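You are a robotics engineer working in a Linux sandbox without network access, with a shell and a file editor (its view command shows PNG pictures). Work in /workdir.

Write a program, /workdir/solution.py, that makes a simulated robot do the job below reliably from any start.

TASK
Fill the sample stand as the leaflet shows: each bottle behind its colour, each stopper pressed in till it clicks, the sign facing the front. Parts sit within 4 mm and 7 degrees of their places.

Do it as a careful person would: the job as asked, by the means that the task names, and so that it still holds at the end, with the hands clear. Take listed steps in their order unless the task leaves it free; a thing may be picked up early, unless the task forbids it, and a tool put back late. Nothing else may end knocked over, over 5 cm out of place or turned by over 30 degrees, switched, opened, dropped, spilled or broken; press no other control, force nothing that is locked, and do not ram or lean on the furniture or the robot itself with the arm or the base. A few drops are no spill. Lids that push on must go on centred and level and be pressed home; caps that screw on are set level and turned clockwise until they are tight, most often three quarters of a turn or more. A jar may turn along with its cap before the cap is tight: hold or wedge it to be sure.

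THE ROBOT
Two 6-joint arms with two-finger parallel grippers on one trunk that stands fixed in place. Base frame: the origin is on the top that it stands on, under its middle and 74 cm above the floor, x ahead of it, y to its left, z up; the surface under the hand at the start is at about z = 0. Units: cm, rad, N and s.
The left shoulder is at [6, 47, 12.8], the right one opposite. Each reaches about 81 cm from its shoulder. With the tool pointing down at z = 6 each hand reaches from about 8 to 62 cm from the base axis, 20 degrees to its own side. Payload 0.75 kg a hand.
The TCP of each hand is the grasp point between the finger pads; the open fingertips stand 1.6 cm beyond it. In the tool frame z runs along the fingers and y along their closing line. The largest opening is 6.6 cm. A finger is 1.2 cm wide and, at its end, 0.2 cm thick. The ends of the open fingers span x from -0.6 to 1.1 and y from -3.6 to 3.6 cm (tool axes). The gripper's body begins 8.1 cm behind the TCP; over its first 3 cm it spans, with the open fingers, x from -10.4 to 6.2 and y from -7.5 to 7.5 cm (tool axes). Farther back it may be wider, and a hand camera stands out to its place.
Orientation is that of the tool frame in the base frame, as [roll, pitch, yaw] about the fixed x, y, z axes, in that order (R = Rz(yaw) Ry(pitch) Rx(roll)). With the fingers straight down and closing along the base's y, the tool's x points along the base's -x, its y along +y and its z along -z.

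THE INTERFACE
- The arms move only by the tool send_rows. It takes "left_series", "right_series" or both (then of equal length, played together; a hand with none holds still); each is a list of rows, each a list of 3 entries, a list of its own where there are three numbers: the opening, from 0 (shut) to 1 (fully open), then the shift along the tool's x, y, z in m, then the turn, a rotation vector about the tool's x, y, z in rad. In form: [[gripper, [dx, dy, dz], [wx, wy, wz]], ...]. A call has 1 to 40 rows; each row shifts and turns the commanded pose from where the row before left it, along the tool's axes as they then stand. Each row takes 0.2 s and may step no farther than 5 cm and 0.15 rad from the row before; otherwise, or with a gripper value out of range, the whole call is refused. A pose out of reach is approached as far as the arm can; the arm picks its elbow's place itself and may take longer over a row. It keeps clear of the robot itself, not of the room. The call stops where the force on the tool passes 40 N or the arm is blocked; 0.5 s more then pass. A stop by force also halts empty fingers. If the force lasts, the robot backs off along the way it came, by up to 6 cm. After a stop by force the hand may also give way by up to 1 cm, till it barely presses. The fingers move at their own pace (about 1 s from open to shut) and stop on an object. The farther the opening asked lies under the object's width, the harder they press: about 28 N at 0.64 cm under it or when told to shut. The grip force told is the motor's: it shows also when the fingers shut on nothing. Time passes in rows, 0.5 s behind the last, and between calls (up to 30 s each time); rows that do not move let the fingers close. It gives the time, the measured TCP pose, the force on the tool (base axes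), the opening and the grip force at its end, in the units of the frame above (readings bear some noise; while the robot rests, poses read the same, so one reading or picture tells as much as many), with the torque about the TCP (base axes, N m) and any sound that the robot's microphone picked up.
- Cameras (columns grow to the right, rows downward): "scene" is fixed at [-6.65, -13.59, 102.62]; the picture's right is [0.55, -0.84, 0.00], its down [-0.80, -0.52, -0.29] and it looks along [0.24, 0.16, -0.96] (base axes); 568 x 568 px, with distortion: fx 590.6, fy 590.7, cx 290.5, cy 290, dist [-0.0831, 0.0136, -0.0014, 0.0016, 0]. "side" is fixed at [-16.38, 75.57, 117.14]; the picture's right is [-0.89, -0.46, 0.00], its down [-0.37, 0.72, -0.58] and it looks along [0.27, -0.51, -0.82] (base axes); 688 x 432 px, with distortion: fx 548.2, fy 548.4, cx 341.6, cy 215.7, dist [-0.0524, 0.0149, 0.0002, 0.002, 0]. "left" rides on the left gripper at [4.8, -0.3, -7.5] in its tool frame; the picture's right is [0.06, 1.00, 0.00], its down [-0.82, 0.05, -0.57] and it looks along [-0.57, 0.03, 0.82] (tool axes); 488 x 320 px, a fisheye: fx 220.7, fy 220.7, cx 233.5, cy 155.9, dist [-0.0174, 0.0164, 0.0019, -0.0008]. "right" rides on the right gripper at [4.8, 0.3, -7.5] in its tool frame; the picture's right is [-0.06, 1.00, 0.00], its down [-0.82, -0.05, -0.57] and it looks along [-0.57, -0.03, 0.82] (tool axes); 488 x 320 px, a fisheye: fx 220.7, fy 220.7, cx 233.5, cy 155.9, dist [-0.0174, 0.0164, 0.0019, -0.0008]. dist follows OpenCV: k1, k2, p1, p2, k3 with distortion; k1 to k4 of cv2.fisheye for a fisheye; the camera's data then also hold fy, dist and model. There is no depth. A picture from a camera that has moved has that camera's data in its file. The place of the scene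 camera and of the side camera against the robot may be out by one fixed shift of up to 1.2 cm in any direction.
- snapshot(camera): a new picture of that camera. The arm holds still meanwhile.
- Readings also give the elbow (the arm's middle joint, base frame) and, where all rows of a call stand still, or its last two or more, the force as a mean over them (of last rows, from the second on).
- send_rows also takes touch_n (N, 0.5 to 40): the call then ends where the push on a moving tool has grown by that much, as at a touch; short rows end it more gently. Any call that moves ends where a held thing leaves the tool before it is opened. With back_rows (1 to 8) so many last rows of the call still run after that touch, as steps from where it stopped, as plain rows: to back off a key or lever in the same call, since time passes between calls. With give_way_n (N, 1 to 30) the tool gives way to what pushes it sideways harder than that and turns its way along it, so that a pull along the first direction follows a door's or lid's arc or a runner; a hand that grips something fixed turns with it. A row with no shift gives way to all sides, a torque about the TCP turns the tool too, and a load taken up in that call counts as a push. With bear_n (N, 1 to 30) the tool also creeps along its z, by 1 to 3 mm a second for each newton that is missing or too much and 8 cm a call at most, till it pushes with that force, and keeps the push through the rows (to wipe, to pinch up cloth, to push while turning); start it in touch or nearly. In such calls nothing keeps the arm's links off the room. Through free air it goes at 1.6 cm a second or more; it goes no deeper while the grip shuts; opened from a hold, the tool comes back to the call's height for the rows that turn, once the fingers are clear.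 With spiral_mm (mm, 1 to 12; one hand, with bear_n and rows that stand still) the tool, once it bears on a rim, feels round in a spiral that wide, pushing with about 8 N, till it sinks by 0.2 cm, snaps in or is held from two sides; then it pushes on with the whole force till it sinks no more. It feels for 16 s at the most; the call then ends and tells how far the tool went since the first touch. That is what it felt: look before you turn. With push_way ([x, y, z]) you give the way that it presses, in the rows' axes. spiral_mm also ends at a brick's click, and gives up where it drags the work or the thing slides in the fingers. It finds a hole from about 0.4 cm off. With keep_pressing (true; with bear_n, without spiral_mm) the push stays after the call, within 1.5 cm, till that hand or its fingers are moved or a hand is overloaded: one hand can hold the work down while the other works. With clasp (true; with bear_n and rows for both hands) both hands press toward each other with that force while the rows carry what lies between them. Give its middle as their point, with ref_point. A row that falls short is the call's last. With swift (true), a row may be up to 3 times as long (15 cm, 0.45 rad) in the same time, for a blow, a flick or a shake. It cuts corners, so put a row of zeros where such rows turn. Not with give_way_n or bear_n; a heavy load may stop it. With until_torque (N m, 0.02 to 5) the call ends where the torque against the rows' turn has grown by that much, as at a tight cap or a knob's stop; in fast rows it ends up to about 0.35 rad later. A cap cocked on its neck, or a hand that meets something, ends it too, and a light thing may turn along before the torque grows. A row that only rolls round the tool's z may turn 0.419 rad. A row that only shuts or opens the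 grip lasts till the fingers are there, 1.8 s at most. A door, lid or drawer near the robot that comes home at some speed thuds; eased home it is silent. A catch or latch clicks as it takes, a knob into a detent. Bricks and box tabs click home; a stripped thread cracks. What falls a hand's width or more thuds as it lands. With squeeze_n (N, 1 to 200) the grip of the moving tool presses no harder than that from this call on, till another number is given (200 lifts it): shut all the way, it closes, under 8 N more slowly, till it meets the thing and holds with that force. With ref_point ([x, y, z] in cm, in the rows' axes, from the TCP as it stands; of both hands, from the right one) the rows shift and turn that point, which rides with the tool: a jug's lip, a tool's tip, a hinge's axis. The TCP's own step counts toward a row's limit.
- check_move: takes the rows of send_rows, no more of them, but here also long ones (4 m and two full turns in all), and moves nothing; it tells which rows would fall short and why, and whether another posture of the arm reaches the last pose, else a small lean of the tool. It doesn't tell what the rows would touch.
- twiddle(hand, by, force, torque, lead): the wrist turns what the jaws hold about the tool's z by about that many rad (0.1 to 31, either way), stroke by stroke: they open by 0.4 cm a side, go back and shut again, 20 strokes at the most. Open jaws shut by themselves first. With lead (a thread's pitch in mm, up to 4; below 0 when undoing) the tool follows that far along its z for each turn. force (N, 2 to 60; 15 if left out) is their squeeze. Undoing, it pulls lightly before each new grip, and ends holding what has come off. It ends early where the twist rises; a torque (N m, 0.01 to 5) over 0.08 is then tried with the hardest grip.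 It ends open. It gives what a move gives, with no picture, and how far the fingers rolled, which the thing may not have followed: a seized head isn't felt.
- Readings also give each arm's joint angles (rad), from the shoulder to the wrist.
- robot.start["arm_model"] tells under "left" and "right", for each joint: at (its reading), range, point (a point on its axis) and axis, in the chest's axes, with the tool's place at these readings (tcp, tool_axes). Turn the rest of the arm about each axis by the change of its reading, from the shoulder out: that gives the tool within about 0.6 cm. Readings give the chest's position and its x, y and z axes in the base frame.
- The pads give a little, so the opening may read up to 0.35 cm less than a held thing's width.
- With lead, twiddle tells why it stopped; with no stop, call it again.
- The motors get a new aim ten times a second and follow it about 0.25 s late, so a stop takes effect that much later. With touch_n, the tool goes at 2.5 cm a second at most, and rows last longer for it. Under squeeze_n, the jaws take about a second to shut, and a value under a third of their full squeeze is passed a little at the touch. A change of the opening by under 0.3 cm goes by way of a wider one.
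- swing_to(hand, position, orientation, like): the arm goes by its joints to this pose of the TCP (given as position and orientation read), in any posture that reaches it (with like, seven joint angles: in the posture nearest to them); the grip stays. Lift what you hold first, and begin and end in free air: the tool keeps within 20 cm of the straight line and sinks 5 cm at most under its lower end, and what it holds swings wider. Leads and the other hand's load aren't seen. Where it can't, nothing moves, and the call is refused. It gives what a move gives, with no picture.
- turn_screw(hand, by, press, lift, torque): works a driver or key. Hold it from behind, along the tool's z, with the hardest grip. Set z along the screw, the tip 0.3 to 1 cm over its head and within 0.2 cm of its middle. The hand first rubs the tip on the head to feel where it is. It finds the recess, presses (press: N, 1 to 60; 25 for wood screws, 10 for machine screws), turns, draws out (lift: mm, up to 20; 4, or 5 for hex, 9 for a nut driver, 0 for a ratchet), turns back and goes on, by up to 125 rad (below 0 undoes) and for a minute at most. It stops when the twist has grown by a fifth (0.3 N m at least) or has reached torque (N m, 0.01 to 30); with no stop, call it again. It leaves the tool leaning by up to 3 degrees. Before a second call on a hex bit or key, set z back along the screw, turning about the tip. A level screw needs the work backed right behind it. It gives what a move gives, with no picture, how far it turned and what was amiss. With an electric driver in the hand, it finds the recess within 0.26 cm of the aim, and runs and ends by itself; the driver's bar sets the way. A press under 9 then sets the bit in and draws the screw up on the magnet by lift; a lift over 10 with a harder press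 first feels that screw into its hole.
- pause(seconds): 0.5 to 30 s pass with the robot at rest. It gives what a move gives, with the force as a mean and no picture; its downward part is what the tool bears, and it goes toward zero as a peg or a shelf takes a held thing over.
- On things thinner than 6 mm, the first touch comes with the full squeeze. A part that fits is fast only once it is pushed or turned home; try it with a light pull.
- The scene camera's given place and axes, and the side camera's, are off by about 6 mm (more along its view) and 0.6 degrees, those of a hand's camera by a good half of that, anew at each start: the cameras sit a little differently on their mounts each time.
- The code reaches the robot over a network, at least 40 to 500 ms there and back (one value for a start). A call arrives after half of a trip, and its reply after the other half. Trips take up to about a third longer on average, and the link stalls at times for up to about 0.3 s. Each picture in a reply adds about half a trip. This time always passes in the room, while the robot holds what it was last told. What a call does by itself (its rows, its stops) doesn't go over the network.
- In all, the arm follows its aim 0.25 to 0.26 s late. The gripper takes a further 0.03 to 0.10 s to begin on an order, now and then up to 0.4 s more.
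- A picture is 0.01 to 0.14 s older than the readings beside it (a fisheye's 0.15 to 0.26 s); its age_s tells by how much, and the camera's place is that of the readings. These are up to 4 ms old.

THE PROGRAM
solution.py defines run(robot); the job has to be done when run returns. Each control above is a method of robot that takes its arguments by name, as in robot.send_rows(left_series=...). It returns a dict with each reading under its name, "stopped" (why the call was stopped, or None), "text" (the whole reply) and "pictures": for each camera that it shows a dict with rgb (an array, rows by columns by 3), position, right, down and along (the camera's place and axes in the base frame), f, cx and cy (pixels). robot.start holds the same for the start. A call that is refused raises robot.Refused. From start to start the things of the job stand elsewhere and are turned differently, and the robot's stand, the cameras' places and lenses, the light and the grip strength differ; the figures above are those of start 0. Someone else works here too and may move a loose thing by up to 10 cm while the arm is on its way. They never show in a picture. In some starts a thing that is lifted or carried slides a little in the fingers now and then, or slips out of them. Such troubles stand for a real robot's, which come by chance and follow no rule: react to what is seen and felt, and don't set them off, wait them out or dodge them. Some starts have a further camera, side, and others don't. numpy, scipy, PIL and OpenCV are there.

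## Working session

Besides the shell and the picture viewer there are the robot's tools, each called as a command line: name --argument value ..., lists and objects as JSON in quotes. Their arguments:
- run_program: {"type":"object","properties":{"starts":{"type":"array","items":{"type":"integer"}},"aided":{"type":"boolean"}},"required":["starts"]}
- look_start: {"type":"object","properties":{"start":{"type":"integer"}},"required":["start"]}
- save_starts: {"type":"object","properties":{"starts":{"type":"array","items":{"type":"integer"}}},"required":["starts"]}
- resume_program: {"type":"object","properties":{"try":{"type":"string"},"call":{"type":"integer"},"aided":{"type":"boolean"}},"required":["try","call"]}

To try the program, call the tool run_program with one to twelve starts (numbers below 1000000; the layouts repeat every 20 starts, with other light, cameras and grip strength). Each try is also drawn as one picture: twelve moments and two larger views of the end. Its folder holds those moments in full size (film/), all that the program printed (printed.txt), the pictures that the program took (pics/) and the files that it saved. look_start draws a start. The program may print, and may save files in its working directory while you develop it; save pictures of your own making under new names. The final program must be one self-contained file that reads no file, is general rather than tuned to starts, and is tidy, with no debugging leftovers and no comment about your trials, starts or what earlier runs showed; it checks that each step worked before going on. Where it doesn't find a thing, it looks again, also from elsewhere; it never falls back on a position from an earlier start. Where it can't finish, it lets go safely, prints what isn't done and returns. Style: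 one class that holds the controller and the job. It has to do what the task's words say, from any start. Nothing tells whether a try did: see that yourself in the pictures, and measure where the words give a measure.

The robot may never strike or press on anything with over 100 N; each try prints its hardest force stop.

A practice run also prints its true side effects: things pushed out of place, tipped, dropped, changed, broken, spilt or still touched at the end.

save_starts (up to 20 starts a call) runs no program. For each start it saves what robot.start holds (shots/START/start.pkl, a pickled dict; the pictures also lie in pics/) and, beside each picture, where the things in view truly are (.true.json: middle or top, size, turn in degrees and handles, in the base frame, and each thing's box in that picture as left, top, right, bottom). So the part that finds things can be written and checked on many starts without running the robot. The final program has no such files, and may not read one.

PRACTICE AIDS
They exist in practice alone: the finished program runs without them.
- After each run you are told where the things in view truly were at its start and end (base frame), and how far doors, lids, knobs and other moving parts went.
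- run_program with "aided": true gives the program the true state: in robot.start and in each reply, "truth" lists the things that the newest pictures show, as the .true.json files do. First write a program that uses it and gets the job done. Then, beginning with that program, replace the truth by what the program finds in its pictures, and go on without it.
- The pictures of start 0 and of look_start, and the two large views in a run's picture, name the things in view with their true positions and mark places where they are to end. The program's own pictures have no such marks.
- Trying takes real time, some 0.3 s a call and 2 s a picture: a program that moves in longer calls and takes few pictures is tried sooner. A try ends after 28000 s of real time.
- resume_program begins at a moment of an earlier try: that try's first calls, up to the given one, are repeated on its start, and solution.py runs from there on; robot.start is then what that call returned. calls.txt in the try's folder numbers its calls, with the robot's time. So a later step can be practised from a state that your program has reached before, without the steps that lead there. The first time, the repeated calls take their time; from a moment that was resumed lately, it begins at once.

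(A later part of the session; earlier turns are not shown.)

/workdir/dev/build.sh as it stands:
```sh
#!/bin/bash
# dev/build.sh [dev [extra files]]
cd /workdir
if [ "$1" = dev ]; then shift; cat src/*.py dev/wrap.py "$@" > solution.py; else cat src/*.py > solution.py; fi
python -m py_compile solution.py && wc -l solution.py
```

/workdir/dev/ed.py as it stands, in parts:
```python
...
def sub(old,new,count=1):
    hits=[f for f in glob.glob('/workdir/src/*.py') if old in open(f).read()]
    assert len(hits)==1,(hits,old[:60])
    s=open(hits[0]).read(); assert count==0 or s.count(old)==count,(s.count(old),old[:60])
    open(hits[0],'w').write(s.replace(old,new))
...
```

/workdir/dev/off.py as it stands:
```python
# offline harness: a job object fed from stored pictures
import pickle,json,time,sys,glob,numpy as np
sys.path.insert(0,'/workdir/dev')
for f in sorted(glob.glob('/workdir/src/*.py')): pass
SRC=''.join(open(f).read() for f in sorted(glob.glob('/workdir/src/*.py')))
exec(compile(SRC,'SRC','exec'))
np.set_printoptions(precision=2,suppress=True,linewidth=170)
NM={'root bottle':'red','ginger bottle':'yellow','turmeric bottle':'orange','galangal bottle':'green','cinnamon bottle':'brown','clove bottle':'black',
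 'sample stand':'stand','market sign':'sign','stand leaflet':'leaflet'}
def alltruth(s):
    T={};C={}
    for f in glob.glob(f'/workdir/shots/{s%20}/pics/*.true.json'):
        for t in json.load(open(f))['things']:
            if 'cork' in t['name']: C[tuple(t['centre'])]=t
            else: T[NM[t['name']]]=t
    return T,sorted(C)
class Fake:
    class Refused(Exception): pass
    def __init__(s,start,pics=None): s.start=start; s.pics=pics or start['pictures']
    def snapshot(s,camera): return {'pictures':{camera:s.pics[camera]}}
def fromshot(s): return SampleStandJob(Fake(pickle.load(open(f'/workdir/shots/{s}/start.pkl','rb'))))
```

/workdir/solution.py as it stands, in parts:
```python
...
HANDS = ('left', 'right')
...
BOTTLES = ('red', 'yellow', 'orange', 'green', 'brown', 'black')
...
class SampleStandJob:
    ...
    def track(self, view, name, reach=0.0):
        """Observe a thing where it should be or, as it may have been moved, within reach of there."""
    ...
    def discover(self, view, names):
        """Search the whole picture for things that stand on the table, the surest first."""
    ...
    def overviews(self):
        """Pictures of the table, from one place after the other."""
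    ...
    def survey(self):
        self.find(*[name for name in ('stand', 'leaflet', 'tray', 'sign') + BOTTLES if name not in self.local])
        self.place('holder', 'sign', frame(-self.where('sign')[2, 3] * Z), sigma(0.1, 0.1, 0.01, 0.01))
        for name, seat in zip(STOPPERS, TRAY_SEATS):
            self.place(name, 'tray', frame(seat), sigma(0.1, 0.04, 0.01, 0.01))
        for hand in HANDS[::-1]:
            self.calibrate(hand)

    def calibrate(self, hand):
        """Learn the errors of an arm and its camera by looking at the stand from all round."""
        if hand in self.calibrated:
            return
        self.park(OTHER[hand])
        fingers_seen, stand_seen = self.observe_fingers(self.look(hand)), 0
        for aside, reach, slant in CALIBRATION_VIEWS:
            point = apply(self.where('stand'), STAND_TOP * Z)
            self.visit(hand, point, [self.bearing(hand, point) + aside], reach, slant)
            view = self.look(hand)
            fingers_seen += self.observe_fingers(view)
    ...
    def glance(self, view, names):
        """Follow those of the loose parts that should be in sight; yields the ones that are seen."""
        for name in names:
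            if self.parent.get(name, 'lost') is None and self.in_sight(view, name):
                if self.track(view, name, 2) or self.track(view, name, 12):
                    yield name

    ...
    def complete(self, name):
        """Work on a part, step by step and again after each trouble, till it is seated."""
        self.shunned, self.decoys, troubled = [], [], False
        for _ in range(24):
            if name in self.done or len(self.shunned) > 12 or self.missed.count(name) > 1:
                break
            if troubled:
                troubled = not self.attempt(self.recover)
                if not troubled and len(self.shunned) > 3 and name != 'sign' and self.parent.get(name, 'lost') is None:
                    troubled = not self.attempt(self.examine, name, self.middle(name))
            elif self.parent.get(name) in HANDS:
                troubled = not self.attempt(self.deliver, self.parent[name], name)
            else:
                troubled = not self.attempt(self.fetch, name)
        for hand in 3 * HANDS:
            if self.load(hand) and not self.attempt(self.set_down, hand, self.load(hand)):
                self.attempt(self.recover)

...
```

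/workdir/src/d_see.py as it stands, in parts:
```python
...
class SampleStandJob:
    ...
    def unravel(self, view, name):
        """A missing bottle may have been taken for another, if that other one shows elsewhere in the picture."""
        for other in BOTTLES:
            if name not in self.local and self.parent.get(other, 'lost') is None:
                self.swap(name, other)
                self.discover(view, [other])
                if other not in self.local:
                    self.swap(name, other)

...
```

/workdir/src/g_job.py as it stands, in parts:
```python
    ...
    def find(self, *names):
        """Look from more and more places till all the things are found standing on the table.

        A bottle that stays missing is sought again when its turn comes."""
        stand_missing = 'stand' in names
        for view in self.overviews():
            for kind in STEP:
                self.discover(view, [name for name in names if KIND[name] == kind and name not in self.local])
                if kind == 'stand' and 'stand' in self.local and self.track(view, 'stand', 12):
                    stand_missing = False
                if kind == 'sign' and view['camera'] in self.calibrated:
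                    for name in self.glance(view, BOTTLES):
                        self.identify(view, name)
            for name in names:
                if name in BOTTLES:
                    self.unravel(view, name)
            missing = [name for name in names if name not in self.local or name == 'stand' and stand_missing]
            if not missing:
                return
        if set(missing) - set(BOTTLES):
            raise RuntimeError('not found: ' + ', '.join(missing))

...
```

```bash
cd /workdir && cat > /tmp/e3.py <<'E'
exec(open('/workdir/dev/ed.py').read())
sub('''            for name in names:
                if name in BOTTLES:
                    self.unravel(view, name)
''','')
sub('''        A bottle that stays missing is sought again when its turn comes."""
''','''        A bottle that stays missing is sought again later."""
''')
sub('''        for hand in HANDS[::-1]:
            self.calibrate(hand)

''','''        for hand in HANDS[::-1]:
            self.calibrate(hand)
        self.recount()

    def recount(self):
        """Look round once more if bottles are missing, allowing that they may have been taken for others."""
        views = self.overviews()
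        while set(BOTTLES) - set(self.local) and (view := next(views, None)):
            self.track(view, 'stand', 12)
            for name in BOTTLES:
                self.unravel(view, name)

''')
sub('''        """A missing bottle may have been taken for another, if that other one shows elsewhere in the picture."""
        for other in BOTTLES:
''','''        """If a bottle is missing, look for it and then for each other one, whose name it may have been given."""
        if name not in self.local:
            self.discover(view, [name])
        for other in BOTTLES:
''')
sub('''            if name in self.done or len(self.shunned) > 12 or self.missed.count(name) > 1:
''','''            if name in self.done or len(self.shunned) > 12 or self.missed.count(name) > 1 and name not in self.local:
''')
E
python /tmp/e3.py; python --version; dev/build.sh; awk 'length>120' solution.py; cat dev/mock.py | head -120; sed -n 1,237p src/e_move.py
```

```text
Python 3.13.15
1974 solution.py
# kinematic mock: mock.py layouts [key=value..]; perfect arm, vision replaced by truth
import os; os.environ['OMP_NUM_THREADS']=os.environ['OPENBLAS_NUM_THREADS']='1'
exec(open('/workdir/dev/off.py').read())
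exec(open('/workdir/dev/wrap.py').read())
OPT=dict(a.split('=') for a in sys.argv[2:])
class Mock:
    class Refused(Exception): pass
    def __init__(s,L,seed=0):
        s.start=pickle.load(open(f'/workdir/shots/{L}/start.pkl','rb')); s.r={k:v for k,v in s.start.items() if k not in('pictures','truth')}
        T,C=alltruth(L); s.T={}; s.rng=np.random.default_rng(seed+L); s.events=[]
        for n,t in T.items(): s.T[n]=flat(*t['centre'][:2],np.radians(t['yaw']),0.45 if n=='sign' else 0)
        s.T.setdefault('leaflet',flat(70,0,-np.pi/2))
        s.T['tray']=flat(s.T['sign'][0,3]-14,s.T['sign'][1,3],np.pi/2)
        for n,p in zip(STOPPERS,TRAY_SEATS): s.T[n]=s.T['tray']@frame(p)
        s.pose={h:frame(s.r[h+'_position'],Rotation.from_euler('xyz',s.r[h+'_orientation']).as_matrix()) for h in HANDS}
        s.sh={h:np.add(s.r['chest position'],s.r['arm_model'][h]['point'][1]) for h in HANDS}; s.held={}; s.worst={}; s.t=0
    def snapshot(s,camera): return {'pictures':{camera:s.start['pictures'][camera]}}
    def pause(s,seconds): s.t+=seconds; return dict(s.r,t=s.t,text='',stopped=None)
    def floor(s,n):
        p=s.T[n]
        if tilt_of(p)>0.5: return 0,False
        for b in (BOTTLES if n in STOPPERS else ['stand']):
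            q=s.T[b]@SEATS[n][1]
            if norm(q[:2,3]-p[:2,3])<0.4: return q[2,3],n in STOPPERS
        return 0,False
    def send_rows(s,left_series=None,right_series=None,**o):
        h='left' if left_series else 'right'; rows=left_series or right_series; assert 1<=len(rows)<=40; text=''; stop=None; heard=''
        for g,d,w in rows:
            assert norm(d)<=0.0501 and norm(w)<=0.1501 and 0<=g<=1; s.t+=0.2
            new=s.pose[h]@twist(np.r_[np.array(d)*100,w]); q=backward(h,frame(-s.sh[h])@new)
            if norm(forward(h,q)[0][:3,3]+s.sh[h]-new[:3,3])>0.5 or min((q-JOINT_MIN).min(),(JOINT_MAX-q).min())<-0.15: text='short by'; break
            s.pose[h]=new; s.r[h+'_joint angles']=np.insert(q,2,0).tolist()
            if h in s.held and g*6.6>s.r[h+'_width']: s.letgo(h)
            if h in s.held:
                n,loc=s.held[h]; s.T[n]=new@loc; z,click=s.floor(n)
                if 'touch_n' in o and s.T[n][2,3]<z+0.05 and tilt_of(s.T[n])<0.5:
                    s.pose[h]=raised(new,z-s.T[n][2,3]); s.T[n]=s.pose[h]@loc; stop='touch'; text='as much as was asked'; heard='snap' if click else ''; break
                if s.T[n][2,3]>5 and norm(d)>0.02 and s.rng.random()<float(OPT.get('drop',0)) and n!='sign' and KIND[n] in OPT.get('only','bottle stopper') and len(s.events)<3: s.drop(h)
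            else:
                s.r[h+'_width']=g*6.6
                if g==0:
                    for n in PARTS:
                        p=apply(inv(s.T[n]),apply(new,PAD)); k=KIND[n]
                        if (abs(p[1])<0.5 and abs(p[0])<10 and 1<p[2]<14.5) if n=='sign' else (norm(p[:2])<1 and 0<p[2]<(8 if k=='bottle' else 2.7) and (k!='bottle' or p[2]<7)):
                            s.held[h]=(n,inv(new)@s.T[n]); s.r[h+'_width']=np.mean(WIDTH[k]); break
            skip=[s.held[k][0] for k in s.held]
            for n in s.T:
                if n in skip: continue
                gap=distance(apply(new,hand_points(s.r[h+'_width'])[0]),moved(s.T[n],SOLIDS[KIND[n]])).min()
                if gap<-0.05 and g>0: s.worst[n]=min(s.worst.get(n,0),round(gap,2))
        s.t+=0.7; s.r[h+'_position']=s.pose[h][:3,3].tolist(); s.r[h+'_orientation']=Rotation.from_matrix(s.pose[h][:3,:3]).as_euler('xyz').tolist()
        return dict(s.r,t=round(s.t),text=text,stopped=stop,heard=heard)
    def letgo(s,h):
        n=s.held.pop(h)[0]; p=s.T[n]
        if KIND[n] in ROUND and 0.5<tilt_of(p)<2.6:
            s.T[n]=flat(*apply(p,MIDDLE[KIND[n]]*Z)[:2]+s.rng.normal(0,0.5,2),heading(p[:3,2]))@grounded(turn((1.03 if n in STOPPERS else np.pi/2)*Y),SOLIDS[KIND[n]])
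    def check_move(s,**k): return dict(text='')
    def drop(s,h):
        n=s.held.pop(h)[0]; s.r[h+'_width']=0.0
        while True:
            xy=s.T[n][:2,3]+s.rng.normal(0,8,2)
            if distance(np.r_[xy,1][None],[x for m in s.T if m!=n for x in moved(s.T[m],SOLIDS[KIND[m]])]+TRUNK+[x for k in HANDS for x in moved(flat(*s.sh[k][:2]),ARM_BASE)]).min()>float(OPT.get('gap',4.5)): break
        A=FALLEN[KIND[n]]; k=1 if n in STOPPERS and s.rng.random()<0.35 else s.rng.integers(2,len(A)); s.T[n]=flat(*xy)@A[k]; s.events.append((n,xy.round().tolist(),round(float(tilt_of(s.T[n])),1)))
class M(Dev):
    def keep(s): pass
    def world(s): return s.robot._r
    def visible(s,v,n):
        p=s.world().T[n]; c=cells(v,p[None],[CORE[KIND[n]]]); return v['free'][c][0,0]>0 and not blocked(v['pose'][:3,3],apply(p,[CORE[KIND[n]]]),s.screens(v,n))[0]
    def search(s,v,n,c,reach,att,*b):
        p=s.world().T[n]
        if b and b[0] and distance(apply(p,[CORE[KIND[n]]]),b[0])[0]<0.2: return 0,None
        return (0.8,p) if min(abs(tilt_of(p)-tilt_of(a)) for a in att)<0.6 and np.all(abs(p[:2,3]-np.array(c)[:2])<=reach) and (s.visible(v,n) or KIND[n] in('stand','leaflet','tray')) else (0,None)
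    def observe(s,v,n,g,ls):
        p=s.world().T[n]
        if min(norm(x[:3,3]-p[:3,3]) for x in g)>1.2: return False
        if KIND[n] in ROUND: p=p@flat(0,0,yaw_of(inv(p)@s.where(n)))
        s.local[n]=inv(s.where(s.parent[n]))@p; return True
    def observe_fingers(s,v): return True
    def check_face(s,v): pass
    def identify(s,v,n): return True
    def resting(s,views,n,c):
        p=s.world().T[n]; return (60,p) if norm(apply(p,MIDDLE[KIND[n]]*Z)[:2]-c[:2])<5 else (0,None)
    def follow_tray(s,v): pass
for L in map(int,sys.argv[1].split(',')):
    os.makedirs(f'/tmp/mock/{L}',exist_ok=True); os.chdir(f'/tmp/mock/{L}'); w=Mock(L,int(OPT.get('seed',0))); r=Recorder(w); j=M(r); t0=time.time()
    print(L,end=' ')
    try: j.run()
    except Exception: print(traceback.format_exc()[-700:])
    r.out.close(); print('   troubles',j.troubles,'t',int(w.t),'cpu',int(time.time()-t0),w.worst,w.events,flush=True)
    # -------------------------------------------------------------- weighing poses

    def bearing(self, hand, place):
        return heading(place - self.shoulder[hand])

    def strain(self, hand, pose, slack=0.0):
        """A cost for being near the arm's limits; infinite beyond them."""
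        q = self.joints_for(hand, pose)
        margin = np.r_[q - JOINT_MIN, JOINT_MAX - q]
        if margin.min() < -slack:
            return np.inf
        return 2.5 * np.sum(np.maximum(1 - margin / COMFORT, 0) ** 2) + 0.2 * q[3] ** 2 + 0.05 * q[5] ** 2

    def dislike(self, pose):
        """A cost for holding the tool as it was when something went wrong."""
        return 2.0 * sum(norm(pose[:2, 3] - other[:2, 3]) < 3 and norm(pose[:3, :3] - other[:3, :3]) < 0.6
                         for other in self.shunned)

    @staticmethod
    def room(poses, shape, solids, table=True):
        """The least gap, beyond what they need, between the points of a shape at the poses and the solids."""
        points = apply(np.array(poses), shape[0])
        gaps = distance(points, solids)
        return np.min((np.minimum(gaps, points[..., 2]) if table else gaps) - shape[1])

    def obstacles(self, hand, *left_out):
        return self.solids(*left_out) + self.body() + self.limb(OTHER[hand], self.parking(OTHER[hand]))

    def easiest(self, hand, poses, rise, opening, hard, soft):
        """The cost and the best of the poses to come straight down on, clear of hard and far from soft solids."""
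        shape, best = hand_points(opening), (np.inf, None)
        strains = [self.strain(hand, pose) + self.strain(hand, raised(pose, rise)) + self.dislike(pose)
                   for pose in poses]
        for k in np.argsort(strains):
            if strains[k] >= best[0]:
                break
            way = [raised(poses[k], height) for height in np.linspace(0, rise, 4)]
            cost = strains[k] + 4 * max(1 - self.room(way, shape, soft, table=False) / 1.5, 0) ** 2
            if cost < best[0] and self.room(way, shape, hard) > 0 and self.permitted(hand, way[::-1], opening):
                best = cost, poses[k]
        return best

    def permitted(self, hand, way, opening):
        """Whether the robot lets the tool go through the poses; it is asked only if they pass near an arm's base."""
        if self.room(way, hand_points(opening), self.body(BASE_GUARD), table=False) > 0:
            return True
        return self.passable(hand, arc(self.where(hand), way[0], self.shoulder[hand])[::3] + way, opening)

    def passable(self, hand, way, opening):
        """Whether the robot says that it can lead the tool from where it is through the poses."""
        way = way[::-(len(way) // 40 + 1)][::-1]
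        poses = [self.limited(hand, self.reading_for(hand, pose)) for pose in way]
        series = rows([self.reading(hand)] + poses, opening)
        return 'short' not in self.robot.check_move(**{hand + '_series': series})['text']

    def limited(self, hand, pose):
        """The nearest pose, as it would read, that the arm can take."""
        shoulder = frame(self.shoulder[hand])
        return shoulder @ within_limits(hand, inv(shoulder) @ pose)

    def vantages(self, hand, point, yaws, reach, slant, avoid):
        """Poses from which the hand's camera sees the point, those nearest to the wished one first."""
        options = []
        for yaw, aside, steeper, farther in grid(yaws, wrap(circle(20)), (-0.2, 0, 0.2, 0.4, 0.6), (0, 5, 10, 16)):
            pose = viewpoint(point, yaw + aside, reach + farther, slant + steeper)
            cost = 2 * aside ** 2 + 6 * steeper ** 2 + 0.15 * farther
            options.append((cost + self.strain(hand, pose) + self.dislike(pose) if cost < 12 else np.inf, pose))
        costs, poses = map(np.array, zip(*options))
        costs += 4 * blocked(point, (poses @ self.local[EYE[hand]])[:, :3, 3], self.solids())
        shape, solids = hand_points(self.opening[hand]), self.obstacles(hand) + self.body(BASE_GUARD) + list(avoid)
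        return (poses[k] for k in np.argsort(costs)
                if costs[k] < np.inf and self.room([poses[k]], shape, solids) > (2 if hand in self.calibrated else 4))

    def parking(self, hand):
        """Out of the other arm's way; with a load, well within the table's edge."""
        x, y, yaw = (28, 45, 0) if self.load(hand) else (23, 64, 0.8)
        return tool((x, y * SIDE[hand], 28), yaw * SIDE[hand])

    def aloft(self, hand, pose, height):
        """The pose lifted to the height and drawn in till the arm reaches it."""
        pose = raised(pose, max(height - pose[2, 3], 0))
        wrist = apply(pose, -HAND_LENGTH * Z) - self.shoulder[hand] - self.arm[hand][6:9]
        excess = norm(wrist[:2]) - np.sqrt(max(59.0 ** 2 - wrist[2] ** 2, 0))
        return frame(-max(excess, 0) * unit(wrist * (1, 1, 0))) @ pose

    def route(self, hand, goal):
        """Poses that lead up, across and down to the goal, no higher than the things on the way require, or None.

        After a trouble, the robot is asked too whether it can follow them."""
        start, load = self.where(hand), self.load(hand)
        points, need = hand_points(self.width(hand) if load else max(self.opening[hand], self.width(hand)))
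        if load:
            carried = skin(moved(self.local[load], SOLIDS[KIND[load]]))
            points, need = np.vstack([points, carried]), np.r_[need, np.full(len(carried), 0.2)]
        shape, solids = (points, need), self.solids(load) + self.body(ARM_BASE + BASE_GUARD) + self.limb(OTHER[hand])
        ends = min(self.room([start, goal], shape, solids) - 0.2, 0.3)
        best = (-1.2, None)
        for stops in self.crossings(hand, start, goal):
            across = [pose for a, b in zip(stops, stops[1:]) for pose in arc(a, b, self.shoulder[hand])]
            path = line(start, stops[0]) + across + line(stops[-1], goal)
            if all(self.strain(hand, pose, slack=0.1) < np.inf for pose in across + [goal]):
                spare = min(self.room(across, shape, solids) - 1.5, self.room(path, shape, solids) - ends)
                spare -= 0.5 * any(self.strain(hand, pose) == np.inf for pose in across)
                if spare > best[0] and (not self.shunned or self.passable(hand, path, self.opening[hand])):
                    best = spare, path
                if best[0] >= 0:
                    break
        return best[1]

    def crossings(self, hand, start, goal):
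        """Lists of stops from over the start to over the goal: straight, drawn in, or turning beside the things."""
        lowest = max(start[2, 3], goal[2, 3])
        ends = [[self.aloft(hand, pose, lowest + extra) for pose in (start, goal)] for extra in (0, 3, 6, 9, 13, 18)]
        for up, over in ends:
            yield up, over
            yield up, self.drawn_in(hand, up), self.drawn_in(hand, over), over
        for bearing in (0, 0.5 * SIDE[hand]):
            for up, over in ends:
                yield up, self.swung(hand, up, bearing), self.swung(hand, over, bearing), over

    def drawn_in(self, hand, pose):
        """The pose with its wrist brought to a middling radius and its yaw in line with the arm."""
        bearing = self.bearing(hand, pose[:3, 3])
        axes = turn((bearing - yaw_of(pose)) * Z) @ pose[:3, :3]
        place = self.shoulder[hand] + turn(bearing * Z) @ (38 * X) + HAND_LENGTH * axes[:, 2]
        return frame((*place[:2], pose[2, 3]), axes)

    def swung(self, hand, pose, bearing):
        """The pose with its wrist brought in and swung round the shoulder to the bearing."""
        wrist = apply(pose, -HAND_LENGTH * Z) - self.shoulder[hand]
        change = flat(0, 0, bearing) @ frame((32 - norm(wrist[:2])) * X) @ flat(0, 0, -heading(wrist))
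        return frame(self.shoulder[hand]) @ change @ frame(-self.shoulder[hand]) @ pose

    # -------------------------------------------------------------- moving

    def send(self, hand, targets, hold=1, **options):
        """Go through the poses, given as they should read. False if a touch ended the move."""
        poses = [self.reading(hand)]
        for target in targets:
            poses += line(poses[-1], self.limited(hand, target), 4.5, 0.14)
        series = rows(poses + poses[-1:] * hold, self.opening[hand])
        for first in range(0, len(series), 40):
            self.accept(self.robot.send_rows(**{hand + '_series': series[first:first + 40]}, **options))
            stopped, text = self.reply['stopped'], self.reply['text']
            if 'as much as was asked' in text or 'bear_n' in options:
                return False
            if stopped or targets and 'short by' in text:
                self.check_load(hand)
                raise RuntimeError(f'the {hand} arm was stopped: {stopped or "out of reach"}')
        return True

    def reach_any(self, hand, goals):
        """Go to the first of the goals to which there is a free way; False if there is none."""
        path = next(filter(None, (self.route(hand, goal) for goal in goals)), None)
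        if path:
            self.send(hand, [self.reading_for(hand, raised(pose, 0.5)) for pose in path])
            self.check_load(hand)
        return bool(path)

    def travel(self, hand, goal):
        if not self.reach_any(hand, [goal]):
            self.shunned.append(goal)
            raise RuntimeError(f'the {hand} hand finds no free way')

    def visit(self, hand, point, yaws, reach, slant=0.55, avoid=()):
        """Bring the hand's camera to where it sees the point; False if it can't get there."""
        return self.reach_any(hand, islice(self.vantages(hand, point, yaws, reach, slant, avoid), 0, 60, 2))

    def park(self, hand):
        if norm(self.where(hand)[:3, 3] - self.parking(hand)[:3, 3]) > 5:
            self.opening[hand] = 0 if self.load(hand) else FULL_OPENING
            self.travel(hand, self.parking(hand))

    def grip(self, hand, opening, hold=2):
        self.opening[hand] = opening
        self.send(hand, [], hold)

    def slide(self, hand, shift, step, **options):
        start = self.reading(hand)
        return self.send(hand, line(start, frame(shift) @ start, step), **options)

    def lift(self, hand, height):
        """Go straight up; the joints' friction would draw the tool inward as it starts."""
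        start = self.reading(hand)
        outward = turn(self.bearing(hand, start[:3, 3]) * Z) @ (0.3, 0, 1)
        top = self.aloft(hand, self.where(hand), self.where(hand)[2, 3] + height)
        first = frame(outward) @ start
        last = frame(outward + top[:3, 3] - self.where(hand)[:3, 3]) @ start
        self.send(hand, line(start, first, 0.6) + line(first, last, 1.0))
        self.check_load(hand)

    def lower(self, hand, z, force, beyond=0.0):
        """Go straight down to a height, or till something holds the tool up; returns how far that is above."""
        self.clicked = False
        for _ in range(6):
            before = self.where(hand)[2, 3]
            if before < z + 0.15 or self.clicked:
                break
            free = self.slide(hand, (z - beyond - before) * Z, 0.4, touch_n=force)
            if not free and before - self.where(hand)[2, 3] < 0.25:
                break
        return self.where(hand)[2, 3] - z

    def settle(self, hand, goal, tip, tolerance):
        """Come down on the goal always the same way, so that the joints' friction acts alike each time."""
        target = self.reading_for(hand, goal)
        above = raised(target, SETTLE_RISE)
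        aside = frame(turn(self.bearing(hand, goal[:3, 3]) * Z) @ (0, 0.9, 0.4)) @ above
        for _ in range(4):
            self.send(hand, [aside, aside, above] + line(above, target, 0.7))
            miss = apply(self.reading(hand), tip) - apply(target, tip)
            askew = untwist(self.reading(hand) @ inv(target))[3:]
            if norm(miss[:2]) < tolerance and abs(miss[2]) < 0.4 and norm(askew) < 0.02:
                break
        self.check_load(hand)

    def align(self, hand, goal, tips, tolerance, watch):
        """Settle on goal() and watch() by turns, till the tips lie over their places."""
        for attempt in range(5):
            if norm(self.where(hand)[:2, 3] - goal()[:2, 3]) > 2 or self.where(hand)[2, 3] > goal()[2, 3] + 5:
                self.travel(hand, raised(goal(), SETTLE_RISE))
            self.settle(hand, goal(), tips.mean(0), 0.7 * tolerance)
            watch()
            miss = apply(self.where(hand), tips) - apply(goal(), tips)
            if norm(miss[:, :2], axis=1).max() < tolerance * (1 + 0.25 * attempt):
                return
        raise RuntimeError(f'the {hand} hand does not come to rest on its mark')

    def check_load(self, hand):
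        name = self.load(hand)
        if name and not self.holds(hand, name):
            raise RuntimeError(f'{name} has slipped out of the fingers')

    def holds(self, hand, name):
        least, most = WIDTH[KIND[name]]
        return least < self.width(hand) < most
```

```bash
cd /workdir && (python dev/mock.py 11 > /tmp/m1.txt 2>&1 &); python dev/mock.py 5 drop=0.02 seed=3; sleep 2; cat /tmp/m1.txt; dev/build.sh
```

```text
5 the stand is filled
   troubles 3 t 834 cpu 88 {'stopper 5': np.float64(-0.13)} [('yellow', [33.0, 42.0], 1.6), ('black', [49.0, 15.0], 1.6), ('stopper 5', [34.0, -4.0], 3.1)]
11 the stand is filled
   troubles 0 t 502 cpu 56 {} []
1974 solution.py
```

run_program --starts '[611]'

```text
start 611: the program ran to its end; ended at 812 s after 382 calls; force stops 0; side effects: none; picture: runs/040_start611/film.png
truly, at the start (base frame, cm): sample stand middle [30.1, 2.7, 2.0], turned -147.0 degrees; root bottle middle [52.4, 32.6, 4.1], turned -4.0 degrees; ginger bottle middle [21.1, 39.8, 4.1], turned 14.0 degrees; turmeric bottle middle [42.1, 25.7, 4.1], turned 66.0 degrees; galangal bottle middle [32.5, 33.7, 4.1], turned 57.0 degrees; cinnamon bottle middle [34.7, 24.7, 4.1], turned -130.0 degrees; clove bottle middle [46.4, 32.4, 4.1], turned 23.0 degrees; market sign middle [47.0, -32.0, 7.7], turned -90.0 degrees; cork stopper middle [30.2, -26.5, 2.0], turned -90.0 degrees; cork stopper middle [35.8, -26.5, 2.0], turned -90.0 degrees; cork stopper middle [30.2, -32.0, 2.0], turned -90.0 degrees; cork stopper middle [35.8, -32.0, 2.0], turned -90.0 degrees; cork stopper middle [30.2, -37.5, 2.0], turned -90.0 degrees; cork stopper middle [35.8, -37.5, 2.0], turned -90.0 degrees; stand leaflet middle [60.5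, 0.0, 13.3], turned -90.0 degrees
truly, at the end (base frame, cm): sample stand middle [30.1, 2.7, 2.0], turned -147.0 degrees; root bottle middle [40.6, 10.5, 5.5], turned -31.0 degrees; ginger bottle middle [36.3, 7.5, 5.5], turned 46.0 degrees; turmeric bottle middle [32.0, 4.7, 5.5], turned 68.0 degrees; galangal bottle middle [27.7, 1.8, 5.5], turned 90.0 degrees; cinnamon bottle middle [23.3, -1.2, 5.5], turned 144.0 degrees; clove bottle middle [19.0, -4.0, 5.5], turned -94.0 degrees; market sign middle [32.1, -0.2, 9.3], turned -147.0 degrees; cork stopper middle [19.0, -4.0, 9.8], turned -72.0 degrees; cork stopper middle [23.3, -1.2, 9.8], turned -73.0 degrees; cork stopper middle [27.7, 1.8, 9.8], turned -56.0 degrees; cork stopper middle [32.0, 4.7, 9.8], turned -27.0 degrees; cork stopper middle [36.3, 7.5, 9.8], turned -87.0 degrees; cork stopper middle [40.6, 10.5, 9.8], turned -87.0 degrees
the stand is filled
```

View /workdir/runs/040_start611/film.png

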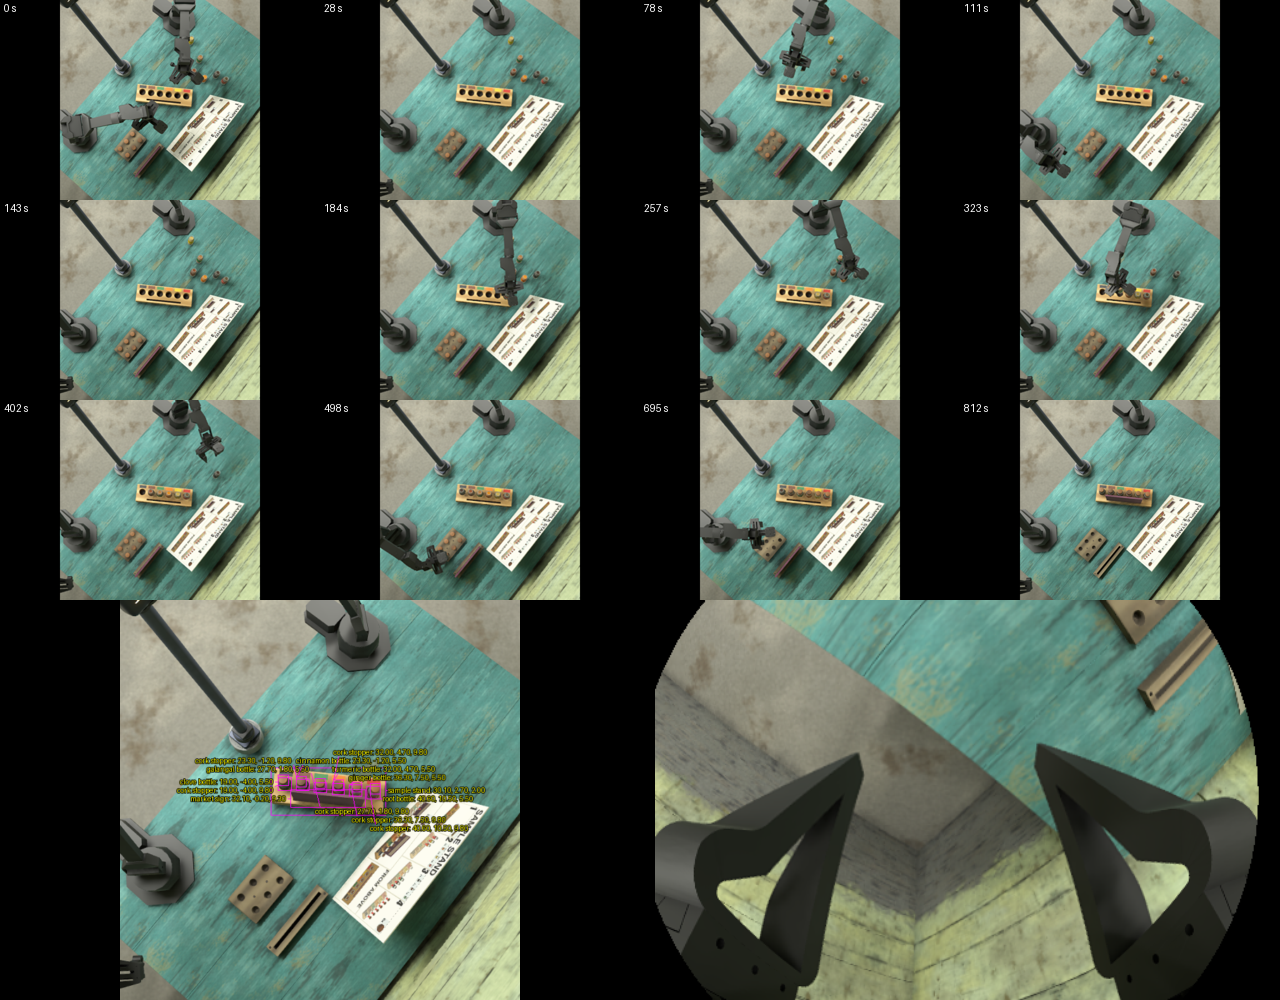

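```bash
cd /workdir && cp solution.py /tmp/good_040.py && rm -rf /tmp/src_040 && cp -r src /tmp/src_040 && cat src/a_geom.py | sed -n 1,60p && grep -nE "#" solution.py | grep -viE "^\d*:? *# -{5,}" | head -60
```

```text
"""Fill the sample stand: six bottles, six stoppers and the sign, in the leaflet's order.

Lengths are in cm and angles in rad; poses are 4 x 4 matrices in the base frame.
The arms read some degrees off, so one Kalman filter learns their joint offsets and
the camera mounts together with the poses of all things, from edges in the pictures.
A part that no single hand can take all the way is passed on: bottles and stoppers
by way of a free spot on the table, the sign from hand to hand.
"""
from itertools import islice

import cv2
import numpy as np
from scipy.spatial.transform import Rotation

HANDS = ('left', 'right')
OTHER = {'left': 'right', 'right': 'left'}
SIDE = {'left': 1, 'right': -1}
X, Y, Z = np.eye(3)
inv = np.linalg.inv
norm = np.linalg.norm


# ------------------------------------------------------------------ poses

def turn(vector):
    return cv2.Rodrigues(np.asarray(vector, float))[0]


def frame(place=(0, 0, 0), axes=np.eye(3)):
    pose = np.eye(4)
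    pose[:3, :3], pose[:3, 3] = axes, place
    return pose


def twist(x):
    return frame(x[:3], turn(x[3:]))


def untwist(pose):
    return np.r_[pose[:3, 3], Rotation.from_matrix(pose[:3, :3]).as_rotvec()]


def adjoint(pose):
    axes = pose[:3, :3]
    return np.block([[axes, np.cross(pose[:3, 3], axes.T).T], [np.zeros((3, 3)), axes]])


def flat(x, y, yaw=0.0, z=0.0):
    return frame((x, y, z), turn(yaw * Z))


def raised(pose, height):
    return frame(height * Z) @ pose


def apply(pose, points):
    """Points moved by one pose, or by each of a stack of poses."""
    shift = pose[:, None, :3, 3] if pose.ndim == 3 else pose[:3, 3]
    return np.asarray(points) @ np.swapaxes(pose[..., :3, :3], -1, -2) + shift

23:# ------------------------------------------------------------------ poses
102:# ------------------------------------------------------------------ solids
171:# ------------------------------------------------------------------ arm and hand
176:COMFORT = np.array([0.3, 0.3, 0.85, 0.4, 0.4, 0.6, 0.3, 0.15, 0.3, 0.4, 0.3, 0.6])     # margins to these limits
178:PAD = np.array([0.27, 0, 1.0])      # where the fingers press, in the tool frame
180:BASE_GUARD = [post(11.5, 0, 8), post(8.6, 0, 19)]       # within this the robot may refuse a pose
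184:# Rows of z, least and greatest x, and how far a finger's faces lie outside the opening there.
281:# ------------------------------------------------------------------ pictures
283:# Colours as they look once the picture is balanced on the table top.
482:# ------------------------------------------------------------------ the things
483:# Each thing's frame lies under its middle, z up; the front of the stand and the sign is toward -y.
498:STOPPER_SEAT = 7.1                  # above the foot of its bottle
517:SUPPORTS = {'tray': ('tray', 1.4), 'stand': ('wood', STAND_TOP)}       # colour and height
520:           for colour, hole in zip(BOTTLES, HOLES)}         # on the stand's top and front
523:SURE_SHARE = 0.55                   # of the edges of a thing that is found anew
527:GLASS = np.array([0.3, 0.5, 0.8])   # the step of colour into glass
663:# Coloured marks by which things are searched for; the x of a round thing faces the camera.
693:# Radius, top and colour of each section of a round part, from the foot up.
735:# ------------------------------------------------------------------ how the parts are handled
744:PICK_RISE = {'bottle': 5.2, 'stopper': 2.4, 'sign': 4.0}    # from the grip up to where the fingers are clear
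747:CLEAR_HEIGHT = 13.0     # of a part's foot over the filled stand
755:        for kind, tilt in (('bottle', np.pi / 2), ('stopper', 1.9))}     # an inverted stopper tips over from here
759:SIGN_LEANS = (-0.07, -0.035, 0, 0.035, 0.07)        # that the slot allows
782:# ------------------------------------------------------------------ the filter's make-up
784:# An arm's errors: joint offsets, shift of its base, sag of two joints, offsets that wander with the posture.
791:TABLE = (34, 0), (40, 70)       # middle and half size of the part that is searched
823:        self.shunned, self.decoys, self.missed = [], [], []     # tool poses, places and parts that came to nothing
825:    # -------------------------------------------------------------- where things are
954:    # -------------------------------------------------------------- seeing
1181:    # -------------------------------------------------------------- weighing poses
1314:    # -------------------------------------------------------------- moving
1418:    # -------------------------------------------------------------- choosing hands and grips
1574:    # -------------------------------------------------------------- looking for things
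1711:    # -------------------------------------------------------------- taking parts
1790:    # -------------------------------------------------------------- bringing them to their places
1908:    # -------------------------------------------------------------- the jobgrep: warning: stray \ before d
```

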